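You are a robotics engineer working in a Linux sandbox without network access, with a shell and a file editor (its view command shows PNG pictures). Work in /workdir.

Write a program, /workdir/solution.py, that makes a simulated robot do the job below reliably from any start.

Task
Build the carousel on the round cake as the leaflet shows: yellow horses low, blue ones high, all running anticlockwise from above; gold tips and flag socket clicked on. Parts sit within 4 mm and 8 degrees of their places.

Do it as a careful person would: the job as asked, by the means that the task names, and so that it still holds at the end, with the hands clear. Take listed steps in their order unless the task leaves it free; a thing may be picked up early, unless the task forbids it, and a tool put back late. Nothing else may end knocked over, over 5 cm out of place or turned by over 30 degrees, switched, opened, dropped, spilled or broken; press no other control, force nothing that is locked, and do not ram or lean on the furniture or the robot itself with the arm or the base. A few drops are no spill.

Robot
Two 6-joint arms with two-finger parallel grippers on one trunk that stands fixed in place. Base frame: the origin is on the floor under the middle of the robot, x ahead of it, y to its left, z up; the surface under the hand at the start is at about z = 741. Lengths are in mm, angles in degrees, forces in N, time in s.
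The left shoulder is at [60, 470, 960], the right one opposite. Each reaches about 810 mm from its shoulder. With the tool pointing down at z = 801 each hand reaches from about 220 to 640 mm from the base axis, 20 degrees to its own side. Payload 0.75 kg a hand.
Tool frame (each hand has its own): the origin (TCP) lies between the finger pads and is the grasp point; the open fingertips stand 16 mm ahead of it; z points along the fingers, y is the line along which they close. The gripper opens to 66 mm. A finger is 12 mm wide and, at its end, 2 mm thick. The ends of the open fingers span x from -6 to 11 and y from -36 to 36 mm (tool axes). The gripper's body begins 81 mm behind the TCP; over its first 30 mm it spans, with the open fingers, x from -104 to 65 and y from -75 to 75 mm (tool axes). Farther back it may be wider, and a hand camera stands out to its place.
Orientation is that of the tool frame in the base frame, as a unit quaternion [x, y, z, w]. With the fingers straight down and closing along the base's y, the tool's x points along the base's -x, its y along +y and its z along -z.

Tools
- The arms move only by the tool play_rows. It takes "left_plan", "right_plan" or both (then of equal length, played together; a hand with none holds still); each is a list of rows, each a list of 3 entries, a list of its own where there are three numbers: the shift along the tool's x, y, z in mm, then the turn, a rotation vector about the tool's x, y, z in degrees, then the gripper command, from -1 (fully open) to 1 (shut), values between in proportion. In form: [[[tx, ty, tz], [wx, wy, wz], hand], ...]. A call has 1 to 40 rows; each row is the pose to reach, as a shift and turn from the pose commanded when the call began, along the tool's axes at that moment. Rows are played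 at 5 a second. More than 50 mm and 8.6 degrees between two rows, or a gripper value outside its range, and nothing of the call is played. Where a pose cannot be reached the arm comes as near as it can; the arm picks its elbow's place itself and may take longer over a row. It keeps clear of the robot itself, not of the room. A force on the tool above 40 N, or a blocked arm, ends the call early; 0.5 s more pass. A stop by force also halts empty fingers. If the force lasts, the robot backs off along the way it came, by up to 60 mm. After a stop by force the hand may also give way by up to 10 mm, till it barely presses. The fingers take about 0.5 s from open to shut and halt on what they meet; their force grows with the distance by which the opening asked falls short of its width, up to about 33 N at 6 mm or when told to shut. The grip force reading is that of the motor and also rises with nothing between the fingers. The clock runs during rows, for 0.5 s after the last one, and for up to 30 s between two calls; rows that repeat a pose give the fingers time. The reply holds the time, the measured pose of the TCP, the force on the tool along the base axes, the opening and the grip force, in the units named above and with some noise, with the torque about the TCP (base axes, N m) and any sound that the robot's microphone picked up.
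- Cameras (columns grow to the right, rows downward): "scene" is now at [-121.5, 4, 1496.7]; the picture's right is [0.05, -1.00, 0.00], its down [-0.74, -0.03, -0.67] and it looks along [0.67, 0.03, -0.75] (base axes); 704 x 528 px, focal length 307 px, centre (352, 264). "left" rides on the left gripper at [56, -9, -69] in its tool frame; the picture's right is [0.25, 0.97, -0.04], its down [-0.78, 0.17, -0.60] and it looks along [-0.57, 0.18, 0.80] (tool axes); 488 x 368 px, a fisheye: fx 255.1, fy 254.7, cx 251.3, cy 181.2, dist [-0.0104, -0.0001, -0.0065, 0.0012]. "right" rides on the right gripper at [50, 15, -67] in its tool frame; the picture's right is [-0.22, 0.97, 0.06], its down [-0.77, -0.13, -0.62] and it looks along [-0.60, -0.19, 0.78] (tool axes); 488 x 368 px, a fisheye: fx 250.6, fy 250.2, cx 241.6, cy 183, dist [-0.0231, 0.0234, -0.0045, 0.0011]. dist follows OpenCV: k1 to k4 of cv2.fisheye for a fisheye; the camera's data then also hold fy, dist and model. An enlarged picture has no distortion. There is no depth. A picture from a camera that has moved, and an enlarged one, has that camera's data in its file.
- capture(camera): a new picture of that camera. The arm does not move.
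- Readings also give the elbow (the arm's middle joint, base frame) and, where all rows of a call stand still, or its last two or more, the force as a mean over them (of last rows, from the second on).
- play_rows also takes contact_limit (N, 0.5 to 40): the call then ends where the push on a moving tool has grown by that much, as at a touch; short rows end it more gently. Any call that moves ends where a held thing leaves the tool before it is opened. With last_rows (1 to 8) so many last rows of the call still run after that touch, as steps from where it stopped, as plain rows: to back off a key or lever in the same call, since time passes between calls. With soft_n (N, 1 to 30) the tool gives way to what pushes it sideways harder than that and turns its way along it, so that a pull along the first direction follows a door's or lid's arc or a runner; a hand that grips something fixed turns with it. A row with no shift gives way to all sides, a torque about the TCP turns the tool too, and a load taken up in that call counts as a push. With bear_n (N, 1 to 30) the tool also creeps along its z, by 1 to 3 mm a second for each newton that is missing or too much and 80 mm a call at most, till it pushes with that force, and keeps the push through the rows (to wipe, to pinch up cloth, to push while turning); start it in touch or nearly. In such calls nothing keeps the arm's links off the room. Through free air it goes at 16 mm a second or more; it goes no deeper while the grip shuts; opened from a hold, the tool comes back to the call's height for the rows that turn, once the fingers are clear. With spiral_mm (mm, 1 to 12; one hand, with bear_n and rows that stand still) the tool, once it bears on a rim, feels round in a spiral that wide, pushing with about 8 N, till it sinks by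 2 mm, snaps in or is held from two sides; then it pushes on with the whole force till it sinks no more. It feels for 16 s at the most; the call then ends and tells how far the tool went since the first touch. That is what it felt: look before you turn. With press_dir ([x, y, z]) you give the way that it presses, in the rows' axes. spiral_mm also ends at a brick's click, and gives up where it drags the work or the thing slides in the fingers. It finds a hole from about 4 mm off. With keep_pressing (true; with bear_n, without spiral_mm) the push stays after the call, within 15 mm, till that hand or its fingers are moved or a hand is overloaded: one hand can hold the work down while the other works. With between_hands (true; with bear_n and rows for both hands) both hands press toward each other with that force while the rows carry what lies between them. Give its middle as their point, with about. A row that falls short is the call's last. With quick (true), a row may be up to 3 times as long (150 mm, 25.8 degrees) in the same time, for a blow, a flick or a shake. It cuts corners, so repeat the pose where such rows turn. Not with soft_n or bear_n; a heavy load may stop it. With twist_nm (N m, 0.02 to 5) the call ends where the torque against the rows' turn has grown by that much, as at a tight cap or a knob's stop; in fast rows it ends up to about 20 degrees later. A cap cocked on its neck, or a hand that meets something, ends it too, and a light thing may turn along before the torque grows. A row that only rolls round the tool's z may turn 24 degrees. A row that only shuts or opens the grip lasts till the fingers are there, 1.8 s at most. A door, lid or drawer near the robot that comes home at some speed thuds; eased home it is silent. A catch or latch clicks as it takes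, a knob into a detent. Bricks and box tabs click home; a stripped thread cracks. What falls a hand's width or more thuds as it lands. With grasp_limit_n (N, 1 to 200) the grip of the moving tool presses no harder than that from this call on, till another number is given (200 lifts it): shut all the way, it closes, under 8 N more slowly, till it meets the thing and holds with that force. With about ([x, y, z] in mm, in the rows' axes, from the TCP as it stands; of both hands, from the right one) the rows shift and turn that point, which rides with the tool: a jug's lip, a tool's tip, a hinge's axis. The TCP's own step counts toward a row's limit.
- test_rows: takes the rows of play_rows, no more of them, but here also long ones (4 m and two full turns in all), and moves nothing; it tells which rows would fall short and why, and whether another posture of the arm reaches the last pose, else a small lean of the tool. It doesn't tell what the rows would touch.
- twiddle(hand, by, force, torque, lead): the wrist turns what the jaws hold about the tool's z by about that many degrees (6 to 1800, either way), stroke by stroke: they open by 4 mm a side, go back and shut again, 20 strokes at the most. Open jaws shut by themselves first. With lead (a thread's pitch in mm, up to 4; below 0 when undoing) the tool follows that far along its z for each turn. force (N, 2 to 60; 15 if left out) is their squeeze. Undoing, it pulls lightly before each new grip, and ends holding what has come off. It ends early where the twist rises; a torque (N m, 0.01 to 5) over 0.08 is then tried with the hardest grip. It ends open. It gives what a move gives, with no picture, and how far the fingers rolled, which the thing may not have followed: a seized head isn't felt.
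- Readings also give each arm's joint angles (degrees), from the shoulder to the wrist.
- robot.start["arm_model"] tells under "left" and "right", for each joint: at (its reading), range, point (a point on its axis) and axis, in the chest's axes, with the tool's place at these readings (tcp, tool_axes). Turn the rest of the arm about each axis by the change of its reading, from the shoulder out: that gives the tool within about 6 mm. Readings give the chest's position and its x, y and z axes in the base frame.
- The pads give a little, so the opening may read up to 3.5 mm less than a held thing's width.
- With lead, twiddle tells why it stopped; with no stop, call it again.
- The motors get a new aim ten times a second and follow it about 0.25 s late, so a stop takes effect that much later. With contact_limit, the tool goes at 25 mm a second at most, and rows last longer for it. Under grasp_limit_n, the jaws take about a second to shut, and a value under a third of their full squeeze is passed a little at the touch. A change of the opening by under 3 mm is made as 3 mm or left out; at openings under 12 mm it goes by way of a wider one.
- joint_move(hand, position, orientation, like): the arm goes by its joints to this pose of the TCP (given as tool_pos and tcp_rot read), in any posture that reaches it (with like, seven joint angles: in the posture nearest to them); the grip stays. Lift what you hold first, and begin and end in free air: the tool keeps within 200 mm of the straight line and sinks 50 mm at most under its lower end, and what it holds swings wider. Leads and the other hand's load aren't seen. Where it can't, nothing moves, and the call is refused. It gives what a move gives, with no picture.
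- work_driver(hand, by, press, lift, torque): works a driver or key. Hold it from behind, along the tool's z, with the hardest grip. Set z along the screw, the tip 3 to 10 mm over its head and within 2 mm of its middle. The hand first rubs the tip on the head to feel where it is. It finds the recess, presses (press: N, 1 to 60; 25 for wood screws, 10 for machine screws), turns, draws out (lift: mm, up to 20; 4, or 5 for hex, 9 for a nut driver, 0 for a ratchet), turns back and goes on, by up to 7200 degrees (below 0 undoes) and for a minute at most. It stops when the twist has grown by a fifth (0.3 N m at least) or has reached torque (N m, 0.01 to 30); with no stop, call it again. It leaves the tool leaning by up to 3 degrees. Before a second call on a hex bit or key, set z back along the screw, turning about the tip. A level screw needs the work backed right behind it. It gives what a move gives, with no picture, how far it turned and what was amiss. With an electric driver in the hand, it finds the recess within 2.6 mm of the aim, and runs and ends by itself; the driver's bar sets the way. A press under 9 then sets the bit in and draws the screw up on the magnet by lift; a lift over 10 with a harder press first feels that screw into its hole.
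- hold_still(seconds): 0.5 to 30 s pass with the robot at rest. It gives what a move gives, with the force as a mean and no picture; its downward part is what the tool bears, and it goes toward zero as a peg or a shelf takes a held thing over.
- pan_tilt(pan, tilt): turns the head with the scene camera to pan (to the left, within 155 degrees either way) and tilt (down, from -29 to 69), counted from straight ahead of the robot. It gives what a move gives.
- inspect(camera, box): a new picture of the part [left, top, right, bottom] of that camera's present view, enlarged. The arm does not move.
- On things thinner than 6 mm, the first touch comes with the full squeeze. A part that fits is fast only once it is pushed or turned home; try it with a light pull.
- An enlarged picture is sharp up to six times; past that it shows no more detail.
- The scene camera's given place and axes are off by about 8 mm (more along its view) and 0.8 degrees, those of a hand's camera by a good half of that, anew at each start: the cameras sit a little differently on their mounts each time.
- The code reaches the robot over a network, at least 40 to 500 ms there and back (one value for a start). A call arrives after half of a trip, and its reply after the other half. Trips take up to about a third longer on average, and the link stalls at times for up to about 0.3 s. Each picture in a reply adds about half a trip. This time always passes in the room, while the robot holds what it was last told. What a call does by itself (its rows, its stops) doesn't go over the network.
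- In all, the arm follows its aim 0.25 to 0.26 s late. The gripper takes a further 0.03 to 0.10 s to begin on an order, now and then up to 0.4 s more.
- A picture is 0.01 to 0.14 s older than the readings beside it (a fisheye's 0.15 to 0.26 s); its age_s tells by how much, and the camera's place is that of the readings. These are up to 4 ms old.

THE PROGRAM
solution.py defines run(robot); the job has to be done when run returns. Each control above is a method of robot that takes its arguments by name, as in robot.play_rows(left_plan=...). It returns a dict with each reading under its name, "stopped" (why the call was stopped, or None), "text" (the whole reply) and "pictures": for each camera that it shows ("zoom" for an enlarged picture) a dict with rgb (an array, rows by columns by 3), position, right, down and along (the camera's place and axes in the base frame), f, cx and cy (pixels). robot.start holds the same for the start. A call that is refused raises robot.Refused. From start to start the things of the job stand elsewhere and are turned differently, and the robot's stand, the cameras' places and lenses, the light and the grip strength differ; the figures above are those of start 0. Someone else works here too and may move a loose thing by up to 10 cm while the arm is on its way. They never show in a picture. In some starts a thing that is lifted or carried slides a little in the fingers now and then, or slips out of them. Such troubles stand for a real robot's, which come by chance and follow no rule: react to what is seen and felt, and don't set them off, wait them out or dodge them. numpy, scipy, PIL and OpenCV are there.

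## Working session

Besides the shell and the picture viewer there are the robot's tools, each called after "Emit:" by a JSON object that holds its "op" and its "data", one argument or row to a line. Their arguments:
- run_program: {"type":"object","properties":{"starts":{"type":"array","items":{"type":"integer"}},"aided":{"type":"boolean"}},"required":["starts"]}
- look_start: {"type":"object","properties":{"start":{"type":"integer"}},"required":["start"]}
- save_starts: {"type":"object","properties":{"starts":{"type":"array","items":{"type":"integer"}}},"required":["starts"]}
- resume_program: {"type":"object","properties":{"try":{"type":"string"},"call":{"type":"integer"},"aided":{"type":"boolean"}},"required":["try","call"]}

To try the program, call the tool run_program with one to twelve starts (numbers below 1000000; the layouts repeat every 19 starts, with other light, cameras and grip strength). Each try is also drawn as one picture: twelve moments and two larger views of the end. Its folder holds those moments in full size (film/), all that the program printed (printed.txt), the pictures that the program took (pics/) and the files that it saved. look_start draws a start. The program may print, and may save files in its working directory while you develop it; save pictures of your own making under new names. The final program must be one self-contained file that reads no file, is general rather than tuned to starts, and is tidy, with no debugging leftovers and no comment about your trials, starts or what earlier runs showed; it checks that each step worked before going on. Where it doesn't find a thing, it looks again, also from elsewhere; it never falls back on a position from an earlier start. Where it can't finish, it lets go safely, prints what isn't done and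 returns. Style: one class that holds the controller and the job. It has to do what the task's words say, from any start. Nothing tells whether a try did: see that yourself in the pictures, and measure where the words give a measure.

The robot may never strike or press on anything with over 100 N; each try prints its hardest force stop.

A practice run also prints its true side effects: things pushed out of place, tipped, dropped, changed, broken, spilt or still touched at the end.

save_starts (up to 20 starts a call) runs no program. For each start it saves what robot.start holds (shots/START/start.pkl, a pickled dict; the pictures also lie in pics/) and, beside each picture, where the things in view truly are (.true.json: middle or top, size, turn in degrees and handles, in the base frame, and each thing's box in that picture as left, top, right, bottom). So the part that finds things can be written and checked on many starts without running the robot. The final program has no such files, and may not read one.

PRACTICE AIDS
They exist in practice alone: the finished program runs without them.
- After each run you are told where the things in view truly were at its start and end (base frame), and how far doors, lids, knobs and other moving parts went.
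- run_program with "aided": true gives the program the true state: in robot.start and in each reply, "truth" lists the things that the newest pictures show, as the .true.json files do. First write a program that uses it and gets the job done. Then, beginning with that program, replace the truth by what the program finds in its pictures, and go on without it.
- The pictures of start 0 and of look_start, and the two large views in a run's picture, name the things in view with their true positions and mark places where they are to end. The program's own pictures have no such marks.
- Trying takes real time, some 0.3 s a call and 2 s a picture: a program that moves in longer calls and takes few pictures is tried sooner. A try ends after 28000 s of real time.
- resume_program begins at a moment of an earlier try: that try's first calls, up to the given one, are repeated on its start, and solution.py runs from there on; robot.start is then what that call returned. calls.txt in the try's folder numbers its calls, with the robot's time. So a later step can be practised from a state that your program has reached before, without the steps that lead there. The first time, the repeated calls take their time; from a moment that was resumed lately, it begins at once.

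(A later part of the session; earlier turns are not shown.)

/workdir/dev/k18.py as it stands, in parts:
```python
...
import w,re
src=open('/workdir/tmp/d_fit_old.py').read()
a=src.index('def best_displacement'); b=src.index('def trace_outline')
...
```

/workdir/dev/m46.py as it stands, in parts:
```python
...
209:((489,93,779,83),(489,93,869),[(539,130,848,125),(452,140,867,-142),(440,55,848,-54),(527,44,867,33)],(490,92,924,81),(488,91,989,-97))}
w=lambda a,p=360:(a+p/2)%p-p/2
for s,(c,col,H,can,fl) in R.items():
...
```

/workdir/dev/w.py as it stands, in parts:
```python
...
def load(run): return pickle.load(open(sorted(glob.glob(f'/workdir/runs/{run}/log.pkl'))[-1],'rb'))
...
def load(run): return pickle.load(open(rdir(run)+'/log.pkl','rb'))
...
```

```bash
cd /workdir; cat > dev/ends.py <<'E'
import sys,glob,json,cv2,numpy as np
runs=sys.argv[2:]; rows=[]
for r in runs:
    fs=sorted(glob.glob(f'/workdir/runs/{r}/pics/*.png'),key=lambda f:int(f.split('/')[-1].split('_')[0]))[-3:]
    row=[]
    for f in fs:
        im=cv2.imread(f); j=json.load(open(f[:-4]+'.json'))
        try:
            a=np.degrees(np.arctan2(j['right'][2],-j['down'][2]))
        except Exception: a=0
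        h,w=im.shape[:2]; M=cv2.getRotationMatrix2D((w/2,h/2),a,400/min(h,w)); M[:,2]+=[200-w/2,200-h/2]
        im=cv2.warpAffine(im,M,(400,400),flags=cv2.INTER_AREA); cv2.putText(im,r[4:],(4,18),0,.6,(255,0,255),2); row.append(im)
    rows.append(np.hstack(row))
cv2.imwrite('/workdir/tmp/'+sys.argv[1],np.vstack(rows))
E
python dev/ends.py end_a.png 046_start200 046_start201 046_start202 046_start203; python dev/ends.py end_b.png 046_start204 046_start205 046_start206; python dev/ends.py end_c.png 046_start207 046_start208 046_start209; cat runs/046_start200/pics/1096_zoom.json | head -c 600
```

```text
{"position": [-123.2, -0.1, 1494.1], "right": [-0.0004, -1.0, 0.0], "down": [-0.7654, 0.0003, -0.6435], "along": [0.6435, -0.0003, -0.7654], "f": 1841.3, "cx": 439.9, "cy": 464.4, "age_s": 0.032}
```

View /workdir/tmp/end_a.png

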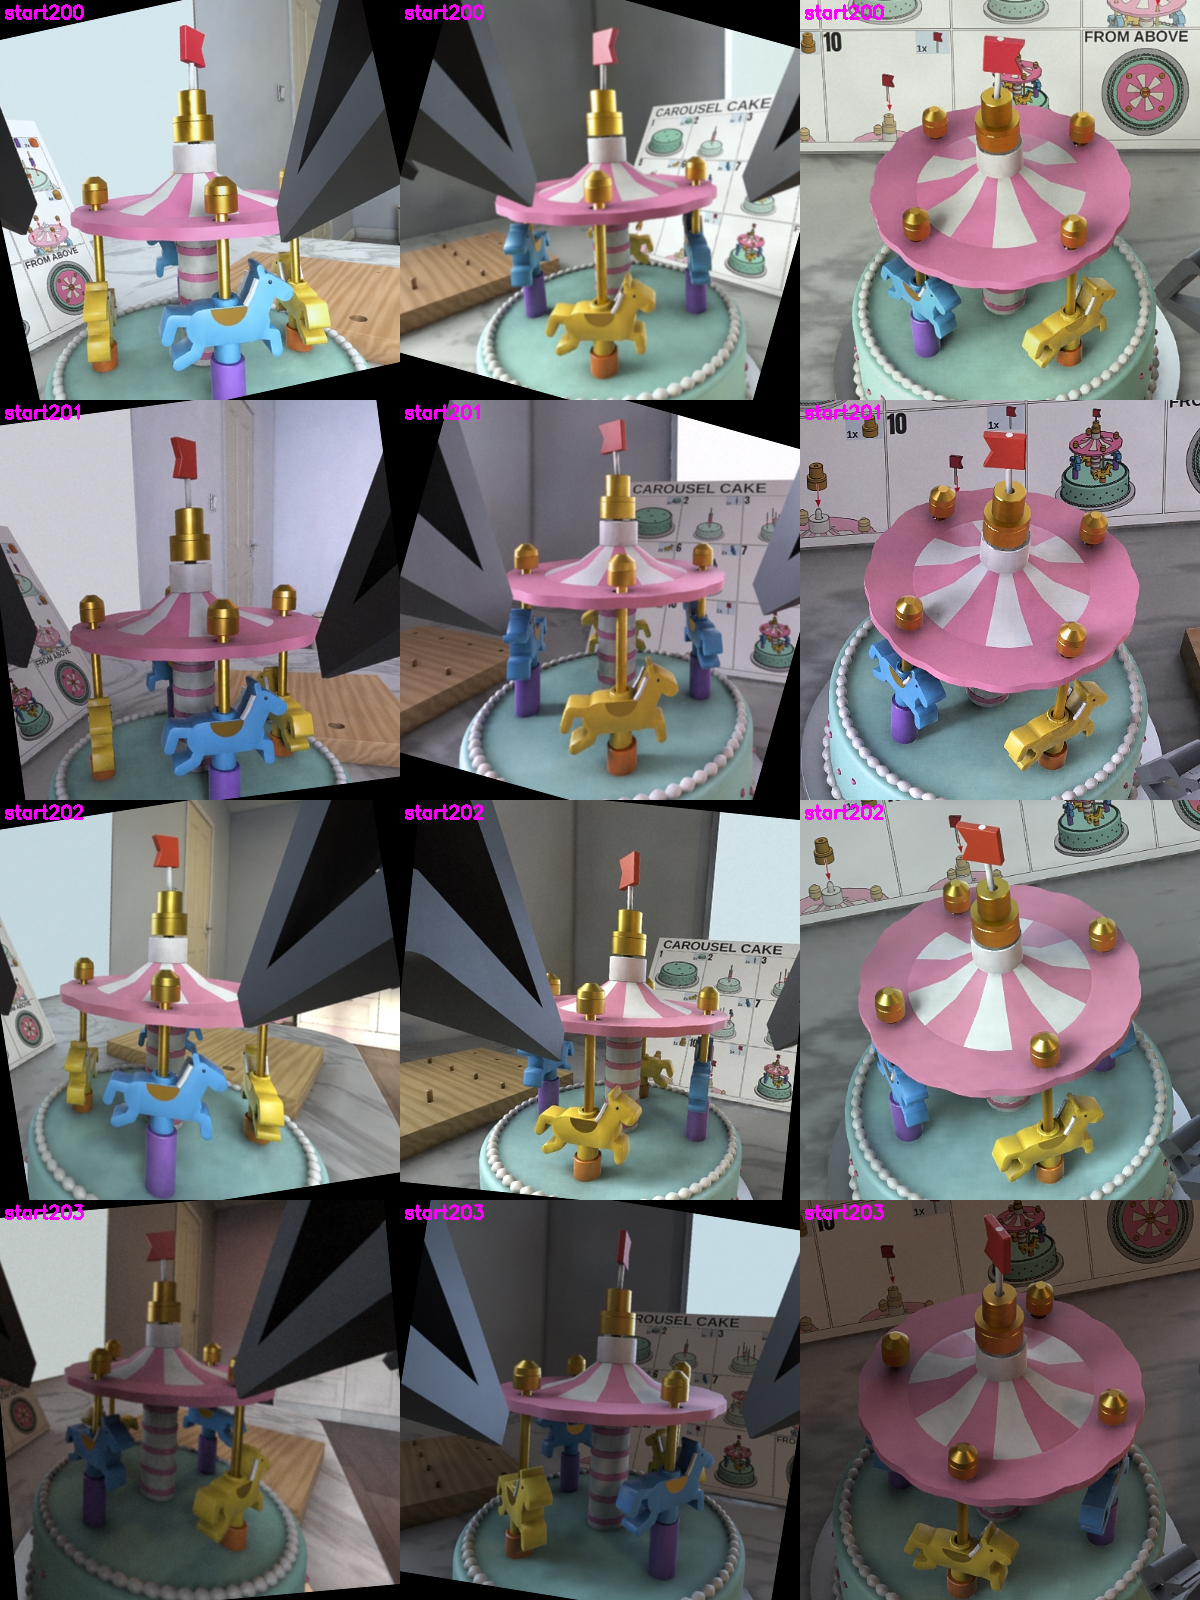

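View /workdir/tmp/end_b.png

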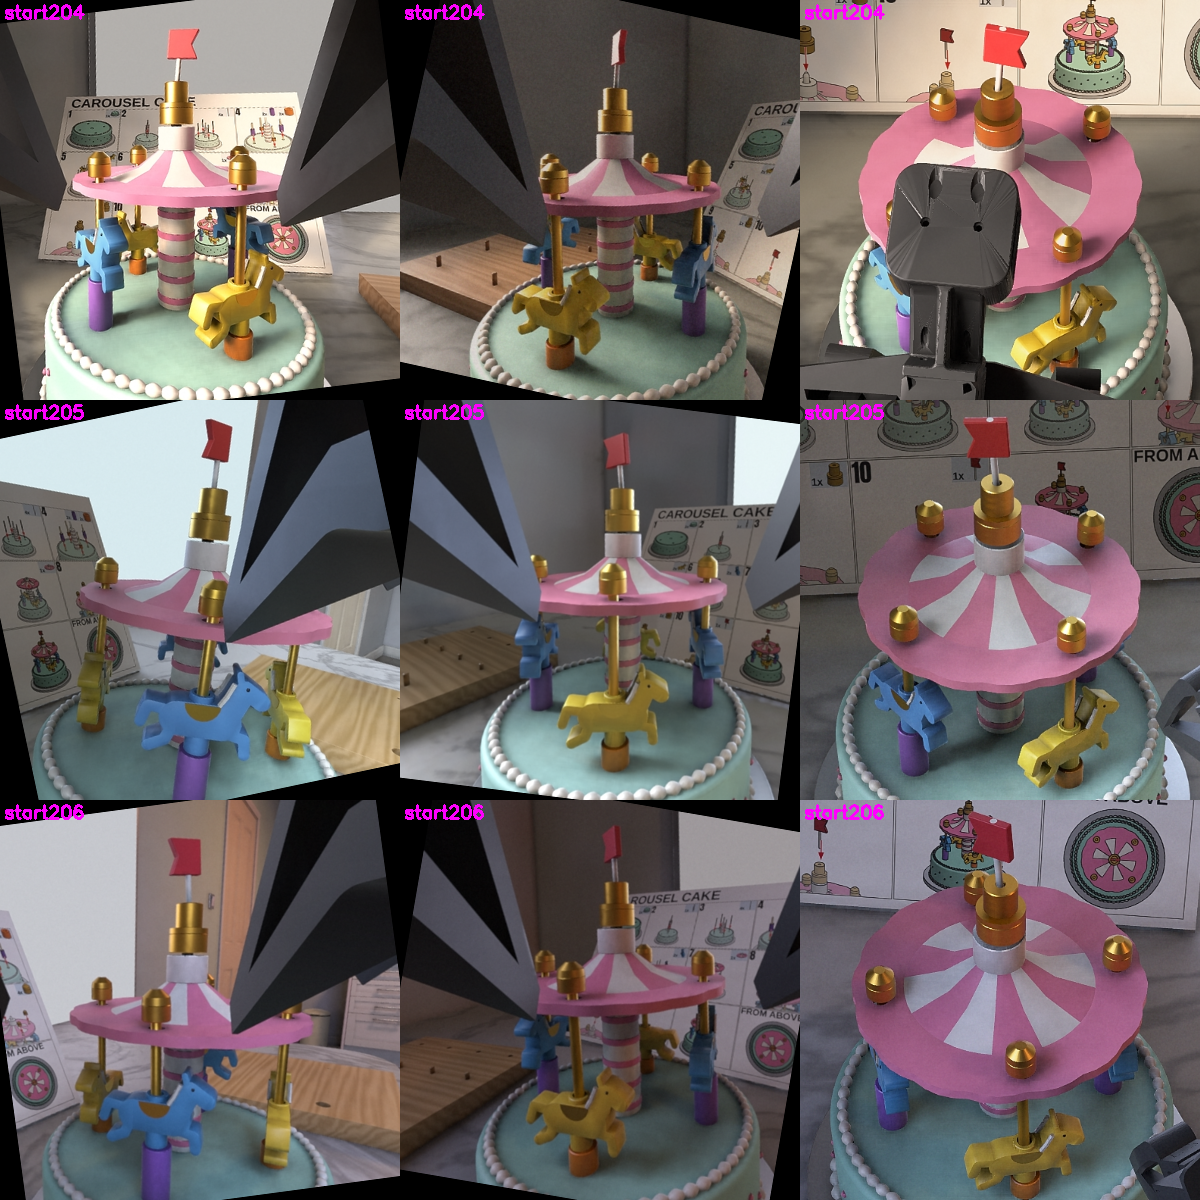

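View /workdir/tmp/end_c.png

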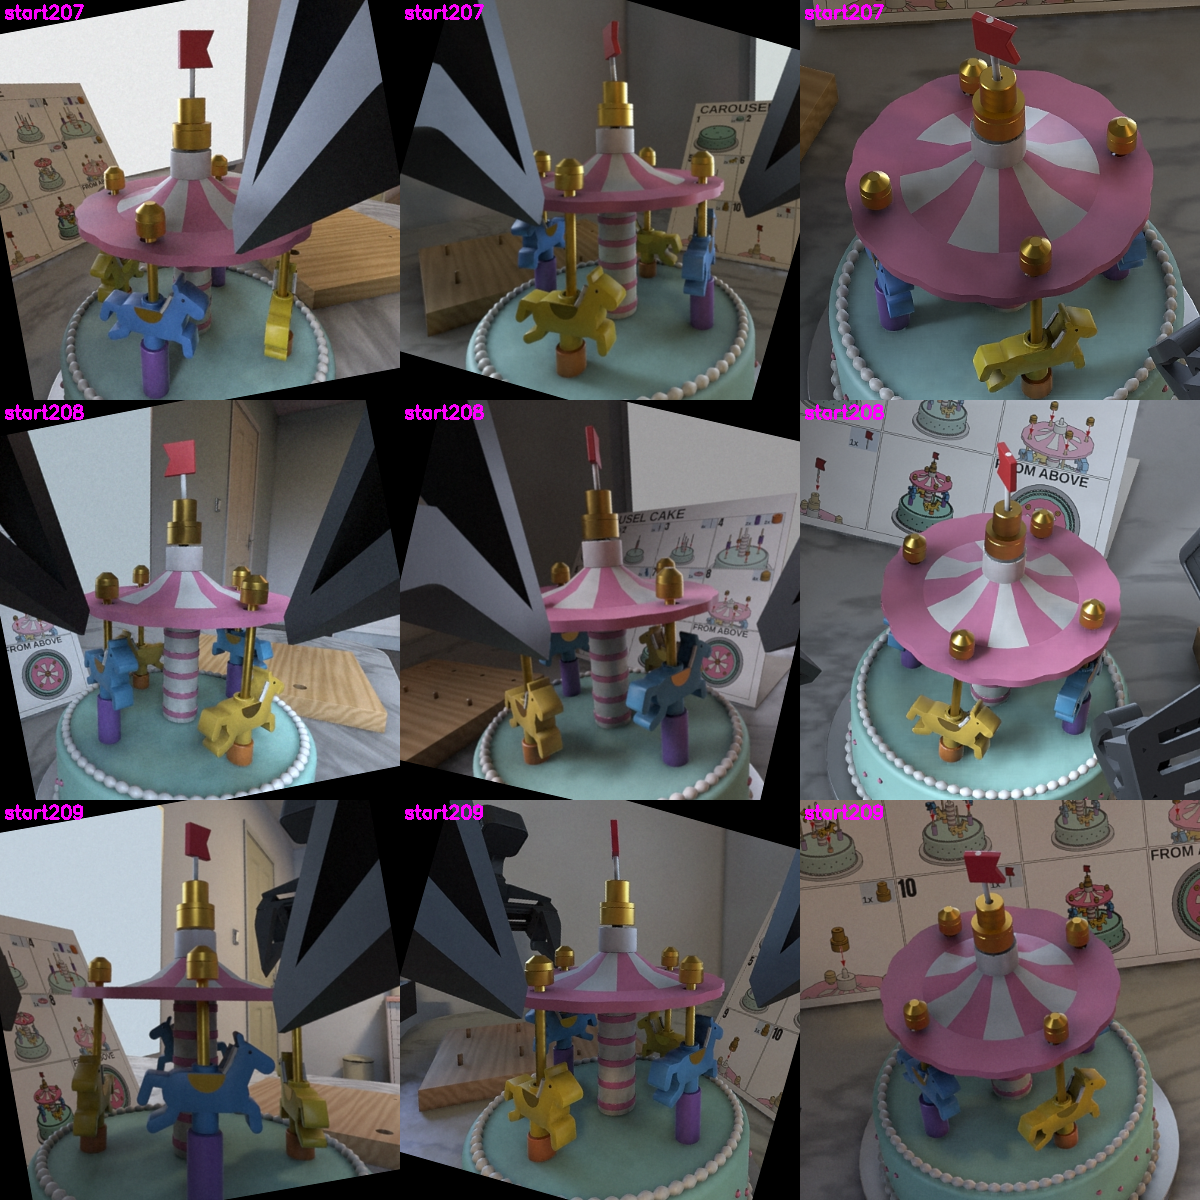

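Emit:
{"op": "run_program", "data": {
  "starts": [210,211,212,213,214,215,216,217,218]
}}

```text
start 210: the program ran to its end; ended at 1783 s after 1031 calls; force stops 0; side effects: none; picture: runs/047_start210/film.png
truly, at the start (base frame, mm): round mint cake middle [458.0, -52.0, 769.0], turned 98.0 degrees; striped column middle [467.0, -253.0, 826.0], turned 116.0 degrees; carousel pole middle [646.0, 241.0, 807.0], turned -115.0 degrees; short spacer middle [559.0, 239.0, 762.0], turned 2.0 degrees; sugar horse middle [456.0, 303.0, 778.0], turned -118.0 degrees; carousel pole middle [618.0, 190.0, 807.0], turned -153.0 degrees; tall spacer middle [568.0, 289.0, 772.0], turned 26.0 degrees; sugar horse middle [378.0, 189.0, 778.0], turned 97.0 degrees; carousel pole middle [597.0, 134.0, 807.0], turned -132.0 degrees; short spacer middle [515.0, 143.0, 762.0], turned -107.0 degrees; sugar horse middle [512.0, 290.0, 778.0], turned -62.0 degrees; carousel pole middle [570.0, 88.0, 807.0], turned -115.0 degrees; tall spacer middle [520.0, 106.0, 772.0], turned -135.0 degrees; sugar horse middle [439.0, 187.0, 778.0], turned -135.0 degrees; carousel canopy middle [548.0, -369.0, 776.0], turned -67.0 degrees; sugar flag middle [401.0, -403.0, 763.0], turned -111.0 degrees
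truly, at the end (base frame, mm): round mint cake middle [458.0, -52.0, 769.0], turned 98.0 degrees; striped column middle [458.0, -51.0, 858.0], turned 44.0 degrees; carousel pole middle [421.0, -101.0, 839.0], turned -111.0 degrees; short spacer middle [408.0, -15.0, 808.0], turned -145.0 degrees; sugar horse middle [409.0, -15.0, 837.0], turned -127.0 degrees; carousel pole middle [408.0, -15.0, 839.0], turned -124.0 degrees; tall spacer middle [421.0, -101.0, 818.0], turned 88.0 degrees; sugar horse middle [421.0, -101.0, 856.0], turned -35.0 degrees; carousel pole middle [494.0, -2.0, 839.0], turned -156.0 degrees; short spacer middle [506.0, -89.0, 808.0], turned -22.0 degrees; sugar horse middle [506.0, -89.0, 837.0], turned 53.0 degrees; carousel pole middle [507.0, -88.0, 839.0], turned -91.0 degrees; tall spacer middle [495.0, -2.0, 818.0], turned 149.0 degrees; sugar horse middle [495.0, -2.0, 856.0], turned 149.0 degrees; carousel canopy middle [458.0, -51.0, 913.0], turned 9.0 degrees; sugar flag middle [454.0, -52.0, 977.0], turned -171.0 degrees
tip: the tip is not where it was seen
The carousel is built.

start 211: the program ran to its end; ended at 1669 s after 1043 calls; force stops 0; side effects: none; picture: runs/047_start211/film.png
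truly, at the start (base frame, mm): round mint cake middle [391.0, 51.0, 781.0], turned -75.0 degrees; striped column middle [375.0, -213.0, 838.0], turned -177.0 degrees; carousel pole middle [464.0, 460.0, 820.0], turned -76.0 degrees; short spacer middle [390.0, 371.0, 773.0], turned 17.0 degrees; sugar horse middle [349.0, 395.0, 789.0], turned -142.0 degrees; carousel pole middle [478.0, 404.0, 820.0], turned -76.0 degrees; tall spacer middle [382.0, 436.0, 783.0], turned -58.0 degrees; sugar horse middle [259.0, 380.0, 789.0], turned -152.0 degrees; carousel pole middle [493.0, 348.0, 820.0], turned -76.0 degrees; short spacer middle [423.0, 308.0, 773.0], turned 148.0 degrees; sugar horse middle [290.0, 289.0, 789.0], turned 130.0 degrees; carousel pole middle [507.0, 292.0, 820.0], turned -72.0 degrees; tall spacer middle [444.0, 283.0, 783.0], turned 100.0 degrees; sugar horse middle [357.0, 285.0, 789.0], turned 166.0 degrees; carousel canopy middle [490.0, -250.0, 788.0], turned -102.0 degrees; sugar flag middle [405.0, -377.0, 774.0], turned -83.0 degrees
truly, at the end (base frame, mm): round mint cake middle [391.0, 51.0, 781.0], turned -75.0 degrees; striped column middle [391.0, 51.0, 871.0], turned -65.0 degrees; carousel pole middle [422.0, 105.0, 852.0], turned -109.0 degrees; short spacer middle [337.0, 82.0, 821.0], turned -63.0 degrees; sugar horse middle [445.0, 19.0, 850.0], turned 57.0 degrees; carousel pole middle [445.0, 20.0, 852.0], turned 159.0 degrees; tall spacer middle [423.0, 105.0, 830.0], turned -29.0 degrees; sugar horse middle [360.0, -3.0, 869.0], turned -33.0 degrees; carousel pole middle [336.0, 83.0, 852.0], turned -109.0 degrees; short spacer middle [445.0, 20.0, 821.0], turned 122.0 degrees; sugar horse middle [337.0, 83.0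, 850.0], turned -120.0 degrees; carousel pole middle [360.0, -3.0, 852.0], turned -132.0 degrees; tall spacer middle [360.0, -3.0, 830.0], turned 69.0 degrees; sugar horse middle [423.0, 105.0, 869.0], turned 151.0 degrees; carousel canopy middle [391.0, 51.0, 928.0], turned 15.0 degrees; sugar flag middle [394.0, 53.0, 993.0], turned 15.0 degrees
The carousel is built.

start 212: the program ran to its end; ended at 1791 s after 1058 calls; force stops 0; side effects: none; picture: runs/047_start212/film.png
truly, at the start (base frame, mm): round mint cake middle [437.0, 11.0, 784.0], turned -3.0 degrees; striped column middle [370.0, -214.0, 844.0], turned -46.0 degrees; carousel pole middle [672.0, 326.0, 824.0], turned -115.0 degrees; short spacer middle [587.0, 299.0, 776.0], turned 50.0 degrees; sugar horse middle [462.0, 373.0, 793.0], turned -103.0 degrees; carousel pole middle [645.0, 268.0, 824.0], turned -116.0 degrees; tall spacer middle [619.0, 350.0, 786.0], turned 10.0 degrees; sugar horse middle [519.0, 385.0, 793.0], turned -147.0 degrees; carousel pole middle [618.0, 219.0, 824.0], turned -147.0 degrees; short spacer middle [530.0, 265.0, 776.0], turned -104.0 degrees; sugar horse middle [473.0, 276.0, 793.0], turned -146.0 degrees; carousel pole middle [590.0, 166.0, 824.0], turned -115.0 degrees; tall spacer middle [521.0, 178.0, 786.0], turned 6.0 degrees; sugar horse middle [411.0, 258.0, 793.0], turned -43.0 degrees; carousel canopy middle [469.0, -315.0, 791.0], turned 147.0 degrees; sugar flag middle [345.0, -386.0, 777.0], turned -83.0 degrees
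truly, at the end (base frame, mm): round mint cake middle [436.0, 11.0, 784.0], turned -3.0 degrees; striped column middle [437.0, 12.0, 878.0], turned 60.0 degrees; carousel pole middle [388.0, -32.0, 858.0], turned -130.0 degrees; short spacer middle [485.0, 56.0, 825.0], turned -8.0 degrees; sugar horse middle [485.0, 55.0, 856.0], turned 133.0 degrees; carousel pole middle [480.0, -37.0, 858.0], turned -170.0 degrees; tall spacer middle [393.0, 60.0, 835.0], turned -51.0 degrees; sugar horse middle [393.0, 60.0, 876.0], turned -140.0 degrees; carousel pole middle [393.0, 60.0, 858.0], turned -101.0 degrees; short spacer middle [388.0, -32.0, 825.0], turned -12.0 degrees; sugar horse middle [387.0, -31.0, 856.0], turned -49.0 degrees; carousel pole middle [485.0, 55.0, 858.0], turned 169.0 degrees; tall spacer middle [480.0, -37.0, 835.0], turned -53.0 degrees; sugar horse middle [480.0, -37.0, 876.0], turned 37.0 degrees; carousel canopy middle [437.0, 12.0, 936.0], turned -92.0 degrees; sugar flag middle [438.0, 15.0, 1004.0], turned 87.0 degrees
The carousel is built.

start 213: the program ran to its end; ended at 2007 s after 1085 calls; force stops 0; side effects: none; picture: runs/047_start213/film.png
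truly, at the start (base frame, mm): round mint cake middle [481.0, -22.0, 784.0], turned -103.0 degrees; striped column middle [356.0, -247.0, 841.0], turned 95.0 degrees; carousel pole middle [642.0, 318.0, 822.0], turned -108.0 degrees; short spacer middle [563.0, 277.0, 777.0], turned -20.0 degrees; sugar horse middle [501.0, 356.0, 793.0], turned -61.0 degrees; carousel pole middle [618.0, 267.0, 822.0], turned -115.0 degrees; tall spacer middle [554.0, 357.0, 787.0], turned 31.0 degrees; sugar horse middle [432.0, 372.0, 793.0], turned 166.0 degrees; carousel pole middle [594.0, 216.0, 822.0], turned -115.0 degrees; short spacer middle [527.0, 264.0, 777.0], turned -177.0 degrees; sugar horse middle [389.0, 283.0, 793.0], turned -167.0 degrees; carousel pole middle [570.0, 165.0, 822.0], turned -114.0 degrees; tall spacer middle [504.0, 209.0, 787.0], turned 19.0 degrees; sugar horse middle [461.0, 243.0, 793.0], turned -179.0 degrees; carousel canopy middle [444.0, -346.0, 791.0], turned 79.0 degrees; sugar flag middle [324.0, -407.0, 778.0], turned -101.0 degrees
truly, at the end (base frame, mm): round mint cake middle [481.0, -22.0, 784.0], turned -103.0 degrees; striped column middle [481.0, -22.0, 873.0], turned 60.0 degrees; carousel pole middle [428.0, -53.0, 855.0], turned -160.0 degrees; short spacer middle [534.0, 10.0, 823.0], turned -19.0 degrees; sugar horse middle [428.0, -53.0, 852.0], turned -63.0 degrees; carousel pole middle [533.0, 9.0, 855.0], turned 177.0 degrees; tall spacer middle [513.0, -75.0, 833.0], turned -31.0 degrees; sugar horse middle [449.0, 31.0, 871.0], turned -147.0 degrees; carousel pole middle [513.0, -74.0, 855.0], turned -134.0 degrees; short spacer middle [428.0, -54.0, 823.0], turned -145.0 degrees; sugar horse middle [534.0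, 9.0, 852.0], turned 123.0 degrees; carousel pole middle [449.0, 31.0, 855.0], turned 178.0 degrees; tall spacer middle [449.0, 31.0, 833.0], turned 38.0 degrees; sugar horse middle [513.0, -75.0, 871.0], turned 28.0 degrees; carousel canopy middle [481.0, -22.0, 928.0], turned 76.0 degrees; sugar flag middle [482.0, -19.0, 992.0], turned 77.0 degrees
The carousel is built.

start 214: the program ran to its end; ended at 1980 s after 1012 calls; force stops 0; side effects: none; picture: runs/047_start214/film.png
truly, at the start (base frame, mm): round mint cake middle [467.0, 72.0, 782.0], turned 118.0 degrees; striped column middle [505.0, -203.0, 840.0], turned 46.0 degrees; carousel pole middle [630.0, 463.0, 821.0], turned -97.0 degrees; short spacer middle [544.0, 412.0, 775.0], turned -175.0 degrees; sugar horse middle [419.0, 410.0, 790.0], turned 167.0 degrees; carousel pole middle [636.0, 405.0, 821.0], turned -86.0 degrees; tall spacer middle [575.0, 448.0, 784.0], turned 11.0 degrees; sugar horse middle [500.0, 398.0, 790.0], turned 99.0 degrees; carousel pole middle [640.0, 347.0, 821.0], turned -86.0 degrees; short spacer middle [568.0, 360.0, 775.0], turned 101.0 degrees; sugar horse middle [506.0, 292.0, 790.0], turned -9.0 degrees; carousel pole middle [645.0, 289.0, 821.0], turned -86.0 degrees; tall spacer middle [573.0, 272.0, 784.0], turned 101.0 degrees; sugar horse middle [408.0, 320.0, 790.0], turned -93.0 degrees; carousel canopy middle [612.0, -290.0, 789.0], turned 63.0 degrees; sugar flag middle [472.0, -369.0, 775.0], turned -96.0 degrees
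truly, at the end (base frame, mm): round mint cake middle [467.0, 72.0, 782.0], turned 118.0 degrees; striped column middle [467.0, 72.0, 873.0], turned 119.0 degrees; carousel pole middle [486.0, 133.0, 854.0], turned -141.0 degrees; short spacer middle [407.0, 91.0, 822.0], turned -93.0 degrees; sugar horse middle [407.0, 92.0, 852.0], turned -108.0 degrees; carousel pole middle [449.0, 12.0, 854.0], turned -143.0 degrees; tall spacer middle [449.0, 11.0, 832.0], turned 66.0 degrees; sugar horse middle [485.0, 133.0, 871.0], turned 163.0 degrees; carousel pole middle [527.0, 53.0, 854.0], turned 167.0 degrees; short spacer middle [527.0, 54.0, 822.0], turned 84.0 degrees; sugar horse middle [527.0, 54.0, 852.0], turned 73.0 degrees; carousel pole middle [407.0, 92.0, 854.0], turned -118.0 degrees; tall spacer middle [485.0, 133.0, 832.0], turned 103.0 degrees; sugar horse middle [449.0, 11.0, 871.0], turned -20.0 degrees; carousel canopy middle [467.0, 72.0, 930.0], turned 27.0 degrees; sugar flag middle [464.0, 70.0, 996.0], turned -151.0 degrees
tip: the tip is not where it was seen
The carousel is built.

start 215: the program ran to its end; ended at 2091 s after 1190 calls; force stops 0; side effects: none; picture: runs/047_start215/film.png
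truly, at the start (base frame, mm): round mint cake middle [506.0, -32.0, 772.0], turned -109.0 degrees; striped column middle [460.0, -233.0, 831.0], turned 167.0 degrees; carousel pole middle [608.0, 423.0, 812.0], turned -85.0 degrees; short spacer middle [399.0, -224.0, 764.0], turned 27.0 degrees; sugar horse middle [456.0, 281.0, 780.0], turned 37.0 degrees; carousel pole middle [613.0, 363.0, 812.0], turned -108.0 degrees; tall spacer middle [537.0, 431.0, 774.0], turned -175.0 degrees; sugar horse middle [370.0, 381.0, 780.0], turned -110.0 degrees; carousel pole middle [618.0, 305.0, 812.0], turned -85.0 degrees; short spacer middle [430.0, -402.0, 764.0], turned -85.0 degrees; sugar horse middle [379.0, 277.0, 780.0], turned -76.0 degrees; carousel pole middle [624.0, 246.0, 812.0], turned -106.0 degrees; tall spacer middle [538.0, 249.0, 774.0], turned -39.0 degrees; sugar horse middle [452.0, 398.0, 780.0], turned 166.0 degrees; carousel canopy middle [566.0, -323.0, 779.0], turned 39.0 degrees; sugar flag middle [472.0, -403.0, 765.0], turned -86.0 degrees
truly, at the end (base frame, mm): round mint cake middle [506.0, -32.0, 772.0], turned -109.0 degrees; striped column middle [506.0, -32.0, 864.0], turned -154.0 degrees; carousel pole middle [448.0, -61.0, 845.0], turned -158.0 degrees; sugar horse middle [447.0, -61.0, 842.0], turned -64.0 degrees; carousel pole middle [563.0, -3.0, 845.0], turned 174.0 degrees; tall spacer middle [477.0, 26.0, 822.0], turned 62.0 degrees; sugar horse middle [535.0, -90.0, 862.0], turned 27.0 degrees; carousel pole middle [477.0, 26.0, 845.0], turned -96.0 degrees; short spacer middle [448.0, -61.0, 813.0], turned -160.0 degrees; sugar horse middle [563.0, -3.0, 842.0], turned 114.0 degrees; tall spacer middle [534.0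, -89.0, 822.0], turned 52.0 degrees; sugar horse middle [478.0, 26.0, 862.0], turned -152.0 degrees; carousel canopy middle [507.0, -32.0, 922.0], turned 72.0 degrees; sugar flag middle [508.0, -29.0, 988.0], turned 72.0 degrees; pole tip middle [477.0, 26.0, 918.0], turned 4.0 degrees; pole tip middle [448.0, -62.0, 918.0], turned -165.0 degrees
The carousel is built.

start 216: the program ran to its end; ended at 1909 s after 1020 calls; force stops 0; side effects: none; picture: runs/047_start216/film.png
truly, at the start (base frame, mm): round mint cake middle [454.0, 42.0, 770.0], turned -171.0 degrees; striped column middle [425.0, -234.0, 828.0], turned -93.0 degrees; carousel pole middle [503.0, 447.0, 809.0], turned -95.0 degrees; short spacer middle [440.0, 388.0, 763.0], turned 151.0 degrees; sugar horse middle [303.0, 434.0, 779.0], turned -43.0 degrees; carousel pole middle [497.0, 390.0, 809.0], turned -95.0 degrees; tall spacer middle [422.0, 427.0, 773.0], turned 57.0 degrees; sugar horse middle [363.0, 422.0, 779.0], turned -94.0 degrees; carousel pole middle [492.0, 332.0, 809.0], turned -95.0 degrees; short spacer middle [416.0, 359.0, 763.0], turned 7.0 degrees; sugar horse middle [329.0, 326.0, 779.0], turned 111.0 degrees; carousel pole middle [486.0, 275.0, 809.0], turned -95.0 degrees; tall spacer middle [386.0, 282.0, 773.0], turned -177.0 degrees; sugar horse middle [278.0, 299.0, 779.0], turned -14.0 degrees; carousel canopy middle [549.0, -311.0, 777.0], turned -148.0 degrees; sugar flag middle [419.0, -401.0, 764.0], turned -92.0 degrees
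truly, at the end (base frame, mm): round mint cake middle [454.0, 42.0, 770.0], turned -171.0 degrees; striped column middle [454.0, 42.0, 861.0], turned 13.0 degrees; carousel pole middle [491.0, 93.0, 842.0], turned 135.0 degrees; short spacer middle [403.0, 78.0, 810.0], turned -65.0 degrees; sugar horse middle [505.0, 5.0, 839.0], turned 57.0 degrees; carousel pole middle [505.0, 5.0, 842.0], turned 155.0 degrees; tall spacer middle [491.0, 93.0, 820.0], turned 53.0 degrees; sugar horse middle [417.0, -9.0, 859.0], turned -33.0 degrees; carousel pole middle [417.0, -10.0, 842.0], turned -47.0 degrees; short spacer middle [506.0, 5.0, 810.0], turned 73.0 degrees; sugar horse middle [404.0, 78.0, 839.0], turned -125.0 degrees; carousel pole middle [403.0, 78.0, 842.0], turned -136.0 degrees; tall spacer middle [417.0, -9.0, 820.0], turned -33.0 degrees; sugar horse middle [491.0, 92.0, 859.0], turned 146.0 degrees; carousel canopy middle [454.0, 42.0, 917.0], turned -171.0 degrees; sugar flag middle [457.0, 42.0, 982.0], turned 10.0 degrees
The carousel is built.

start 217: the program ran to its end; ended at 1820 s after 1108 calls; force stops 0; side effects: none; picture: runs/047_start217/film.png
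truly, at the start (base frame, mm): round mint cake middle [510.0, -9.0, 769.0], turned 178.0 degrees; striped column middle [361.0, -254.0, 825.0], turned 87.0 degrees; carousel pole middle [671.0, 396.0, 807.0], turned -99.0 degrees; short spacer middle [569.0, 346.0, 762.0], turned 170.0 degrees; sugar horse middle [466.0, 395.0, 777.0], turned -94.0 degrees; carousel pole middle [663.0, 338.0, 807.0], turned -72.0 degrees; tall spacer middle [580.0, 402.0, 771.0], turned 155.0 degrees; sugar horse middle [509.0, 391.0, 777.0], turned 79.0 degrees; carousel pole middle [654.0, 282.0, 807.0], turned -65.0 degrees; short spacer middle [594.0, 288.0, 762.0], turned -141.0 degrees; sugar horse middle [491.0, 269.0, 777.0], turned 119.0 degrees; carousel pole middle [639.0, 228.0, 807.0], turned -90.0 degrees; tall spacer middle [566.0, 263.0, 771.0], turned -178.0 degrees; sugar horse middle [437.0, 288.0, 777.0], turned -84.0 degrees; carousel canopy middle [471.0, -335.0, 776.0], turned -79.0 degrees; sugar flag middle [345.0, -417.0, 762.0], turned -83.0 degrees
truly, at the end (base frame, mm): round mint cake middle [510.0, -9.0, 769.0], turned 178.0 degrees; striped column middle [510.0, -9.0, 857.0], turned 166.0 degrees; carousel pole middle [556.0, 32.0, 839.0], turned -125.0 degrees; short spacer middle [556.0, 33.0, 808.0], turned 35.0 degrees; sugar horse middle [465.0, -50.0, 836.0], turned -44.0 degrees; carousel pole middle [552.0, -54.0, 839.0], turned -148.0 degrees; sugar horse middle [552.0, -53.0, 855.0], turned 43.0 degrees; carousel pole middle [470.0, 36.0, 839.0], turned -163.0 degrees; short spacer middle [465.0, -51.0, 808.0], turned -109.0 degrees; sugar horse middle [556.0, 32.0, 836.0], turned 134.0 degrees; carousel pole middle [465.0, -50.0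, 839.0], turned -171.0 degrees; tall spacer middle [469.0, 36.0, 817.0], turned 165.0 degrees; sugar horse middle [469.0, 37.0, 855.0], turned -133.0 degrees; carousel canopy middle [511.0, -9.0, 912.0], turned -93.0 degrees; sugar flag middle [510.0, -5.0, 976.0], turned 88.0 degrees; pole tip middle [471.0, 37.0, 909.0], turned 174.0 degrees
The carousel is built.

start 218: the program ran to its end; ended at 1795 s after 992 calls; force stops 0; side effects: none; picture: runs/047_start218/film.png
truly, at the start (base frame, mm): round mint cake middle [445.0, 80.0, 770.0], turned -53.0 degrees; striped column middle [428.0, -178.0, 830.0], turned -79.0 degrees; carousel pole middle [433.0, 489.0, 810.0], turned -82.0 degrees; short spacer middle [383.0, 422.0, 763.0], turned 17.0 degrees; sugar horse middle [384.0, 279.0, 779.0], turned 71.0 degrees; carousel pole middle [461.0, 439.0, 811.0], turned -61.0 degrees; tall spacer middle [360.0, 451.0, 773.0], turned -5.0 degrees; sugar horse middle [299.0, 396.0, 779.0], turned 54.0 degrees; carousel pole middle [490.0, 387.0, 811.0], turned -61.0 degrees; short spacer middle [404.0, 340.0, 763.0], turned 103.0 degrees; sugar horse middle [311.0, 256.0, 779.0], turned 67.0 degrees; carousel pole middle [518.0, 333.0, 810.0], turned -80.0 degrees; tall spacer middle [459.0, 289.0, 773.0], turned -160.0 degrees; sugar horse middle [238.0, 344.0, 779.0], turned -67.0 degrees; carousel canopy middle [548.0, -257.0, 778.0], turned 170.0 degrees; sugar flag middle [457.0, -348.0, 764.0], turned -80.0 degrees
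truly, at the end (base frame, mm): round mint cake middle [445.0, 80.0, 770.0], turned -53.0 degrees; striped column middle [445.0, 81.0, 863.0], turned -17.0 degrees; carousel pole middle [436.0, 17.0, 844.0], turned -20.0 degrees; short spacer middle [508.0, 71.0, 812.0], turned 157.0 degrees; sugar horse middle [382.0, 89.0, 841.0], turned -99.0 degrees; carousel pole middle [454.0, 144.0, 844.0], turned 139.0 degrees; tall spacer middle [454.0, 143.0, 821.0], turned -144.0 degrees; sugar horse middle [436.0, 17.0, 861.0], turned -6.0 degrees; short spacer middle [382.0, 89.0, 812.0], turned -115.0 degrees; sugar horse middle [508.0, 70.0, 841.0], turned 84.0 degrees; carousel pole middle [383.0, 89.0, 844.0], turned 138.0 degrees; tall spacer middle [436.0, 17.0, 821.0], turned -66.0 degrees; sugar horse middle [454.0, 144.0, 861.0], turned 172.0 degrees; carousel canopy middle [446.0, 81.0, 921.0], turned -144.0 degrees; sugar flag middle [448.0, 83.0, 988.0], turned 37.0 degrees; pole tip middle [455.0, 144.0, 918.0], turned 157.0 degrees
The carousel is built.
```

```bash
cd /workdir; python - <<'E'
s=open('dev/m46.py').read()
i=s.index('R={'); j=s.index('w=lambda')
R='''R={
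210:((458,-52,769,98),(458,-51,858),[(409,-15,837,-127),(421,-101,856,-35),(506,-89,837,53),(495,-2,856,149)],(458,-51,913,9),(454,-52,977,-171)),
211:((391,51,781,-75),(391,51,871),[(445,19,850,57),(360,-3,869,-33),(337,83,850,-120),(423,105,869,151)],(391,51,928,15),(394,53,993,15)),
212:((436,11,784,-3),(437,12,878),[(485,55,856,133),(393,60,876,-140),(387,-31,856,-49),(480,-37,876,37)],(437,12,936,-92),(438,15,1004,87)),
213:((481,-22,784,-103),(481,-22,873),[(428,-53,852,-63),(449,31,871,-147),(534,9,852,123),(513,-75,871,28)],(481,-22,928,76),(482,-19,992,77)),
214:((467,72,782,118),(467,72,873),[(407,92,852,-108),(485,133,871,163),(527,54,852,73),(449,11,871,-20)],(467,72,930,27),(464,70,996,-151)),
215:((506,-32,772,-109),(506,-32,864),[(447,-61,842,-64),(535,-90,862,27),(563,-3,842,114),(478,26,862,-152)],(507,-32,922,72),(508,-29,988,72)),
216:((454,42,770,-171),(454,42,861),[(505,5,839,57),(417,-9,859,-33),(404,78,839,-125),(491,92,859,146)],(454,42,917,-171),(457,42,982,10)),
217:((510,-9,769,178),(510,-9,857),[(465,-50,836,-44),(552,-53,855,43),(556,32,836,134),(469,37,855,-133)],(511,-9,912,-93),(510,-5,976,88)),
218:((445,80,770,-53),(445,81,863),[(382,89,841,-99),(436,17,861,-6),(508,70,841,84),(454,144,861,172)],(446,81,921,-144),(448,83,988,37))}
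'''
exec(s[:i]+R+s[j:])
E
cat > dev/ends2.py <<'E'
import glob,cv2,numpy as np
ims=[]
for r in sorted(glob.glob('/workdir/runs/047_*')):
    f=sorted(glob.glob(r+'/pics/*.png'),key=lambda f:int(f.split('/')[-1].split('_')[0]))[-1]
    im=cv2.imread(f); h,w=im.shape[:2]; M=cv2.getRotationMatrix2D((w/2,h/2),0,420/min(h,w)); M[:,2]+=[210-w/2,210-h/2]
    im=cv2.warpAffine(im,M,(420,420)); cv2.putText(im,r[-8:],(4,18),0,.6,(255,0,255),2); ims.append(im)
cv2.imwrite('/workdir/tmp/end_d.png',np.vstack([np.hstack(ims[i:i+3]) for i in (0,3,6)]))
E
python dev/ends2.py; md5sum solution.py runs/046_start200/solution.py runs/047_start218/solution.py; grep -n "click" solution.py | head -20
```

```text
210 r63.5 t-0.1 z70 y+0 | r63.5 t-0.1 z90 y+2 | r62.6 t-0.7 z70 y+0 | r64.3 t+0.5 z90 y+6 || can off1.0 z148.9 y+1 || flag z215.0 y+1
211 r64.2 t-0.7 z71 y-3 | r63.6 t+0.2 z90 y-3 | r64.2 t-0.7 z71 y+0 | r64.2 t-0.7 z90 y+1 || can off0.0 z150.3 y+0 || flag z216.7 y+0
212 r64.5 t-0.1 z70 y+1 | r63.8 t-0.8 z90 y-2 | r63.2 t-1.6 z70 y-1 | r63.7 t+0.6 z90 y-5 || can off1.4 z148.8 y+1 || flag z215.3 y+0
213 r63.5 t-1.8 z70 y-5 | r64.0 t-0.9 z90 y+1 | r63.5 t-1.8 z70 y+1 | r64.0 t-0.9 z90 y-4 || can off0.0 z148.9 y-1 || flag z215.0 y+0
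214 r63.9 t-1.6 z71 y-1 | r64.3 t+0.6 z90 y+0 | r63.3 t+0.3 z71 y+0 | r64.3 t+0.6 z90 y-3 || can off0.0 z149.6 y-1 || flag z216.4 y+1
215 r65.7 t+0.2 z70 y+0 | r64.8 t+0.6 z90 y+1 | r64.0 t+1.1 z70 y-2 | r64.4 t-0.3 z90 y+2 || can off1.0 z150.0 y+1 || flag z216.0 y+1
216 r63.7 t+0.0 z70 y+3 | r63.7 t+0.0 z90 y+3 | r62.3 t+0.3 z70 y+1 | r62.9 t-0.5 z90 y+2 || can off0.0 z148.6 y+0 || flag z214.3 y+1
217 r63.6 t-0.7 z70 y+3 | r63.6 t+0.7 z90 y-0 | r64.4 t-1.4 z70 y+1 | r64.4 t-1.4 z90 y+4 || can off1.0 z149.5 y-1 || flag z216.4 y+0
218 r63.0 t-0.1 z70 y-1 | r63.0 t-0.1 z90 y+2 | r63.1 t-1.1 z70 y+2 | r63.9 t-0.0 z90 y+0 || can off1.4 z149.4 y-1 || flag z215.7 y+0
9b456a053f4979b618d314aff141d9cb  solution.py
9b456a053f4979b618d314aff141d9cb  runs/046_start200/solution.py
9b456a053f4979b618d314aff141d9cb  runs/047_start218/solution.py
778:        self.scale, self.clicked, self.setbacks, self.last_hold = 1.02, False, 0, Record(cost=0)
789:        self.clicked |= any(sound in str(reply.get("heard")) for sound in ("snap", "click"))
857:        """Pushes straight down, harder and harder until something clicks, and lets up again."""
861:            if self.clicked or norm(drift) > 8 or norm(self.reply[f"{arm.hand}_contact_force"]) > 35:
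1794:            if seat.kind in CLICKED and (self.clicked or aside < 4 and gap < -1.5 or lowered and aside < 1.3):
1852:        arm, self.clicked = reach.arm, False
1856:            require(self.clicked or self.look_at_joint(seat, reach)[2] < -1.5, f"the {seat.kind} did not click on")
1884:        seat.part, seat.checked, seat.is_fast = part, False, self.clicked or seat.kind not in CLICKED
1929:        self.clicked, seat.checked, reach.T = False, False, right @ reach.T
1933:                seat.is_fast |= self.clicked
2106:                  + [f"a {seat.kind} has not clicked on" for seat in fitted if not seat.is_fast])
```

View /workdir/tmp/end_d.png

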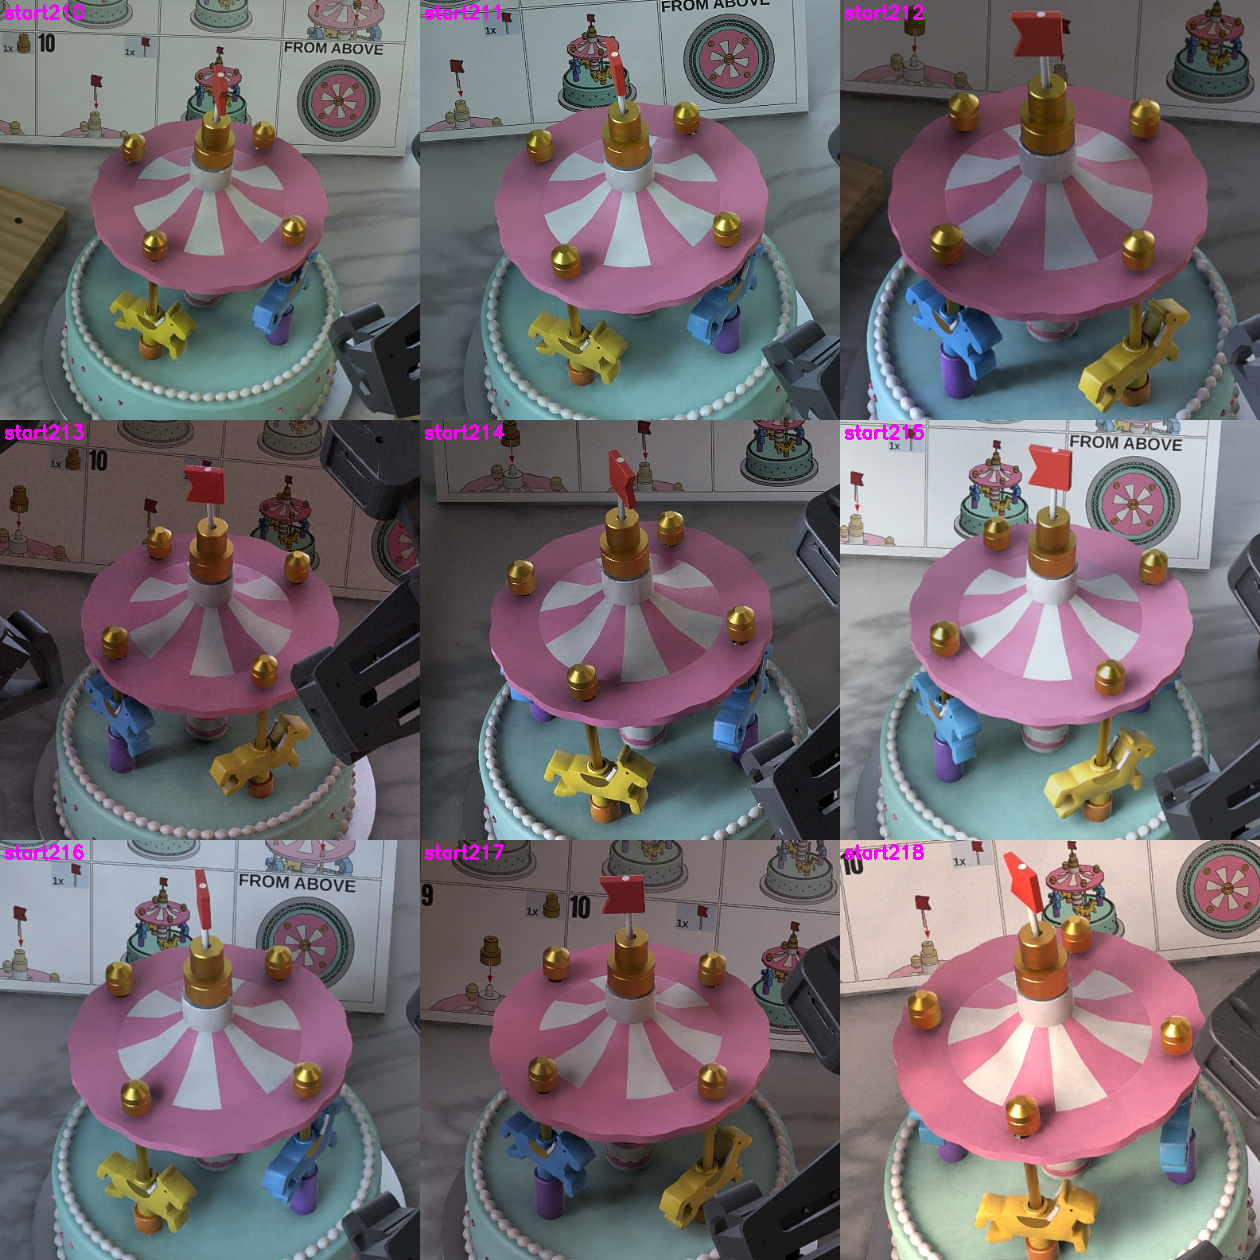

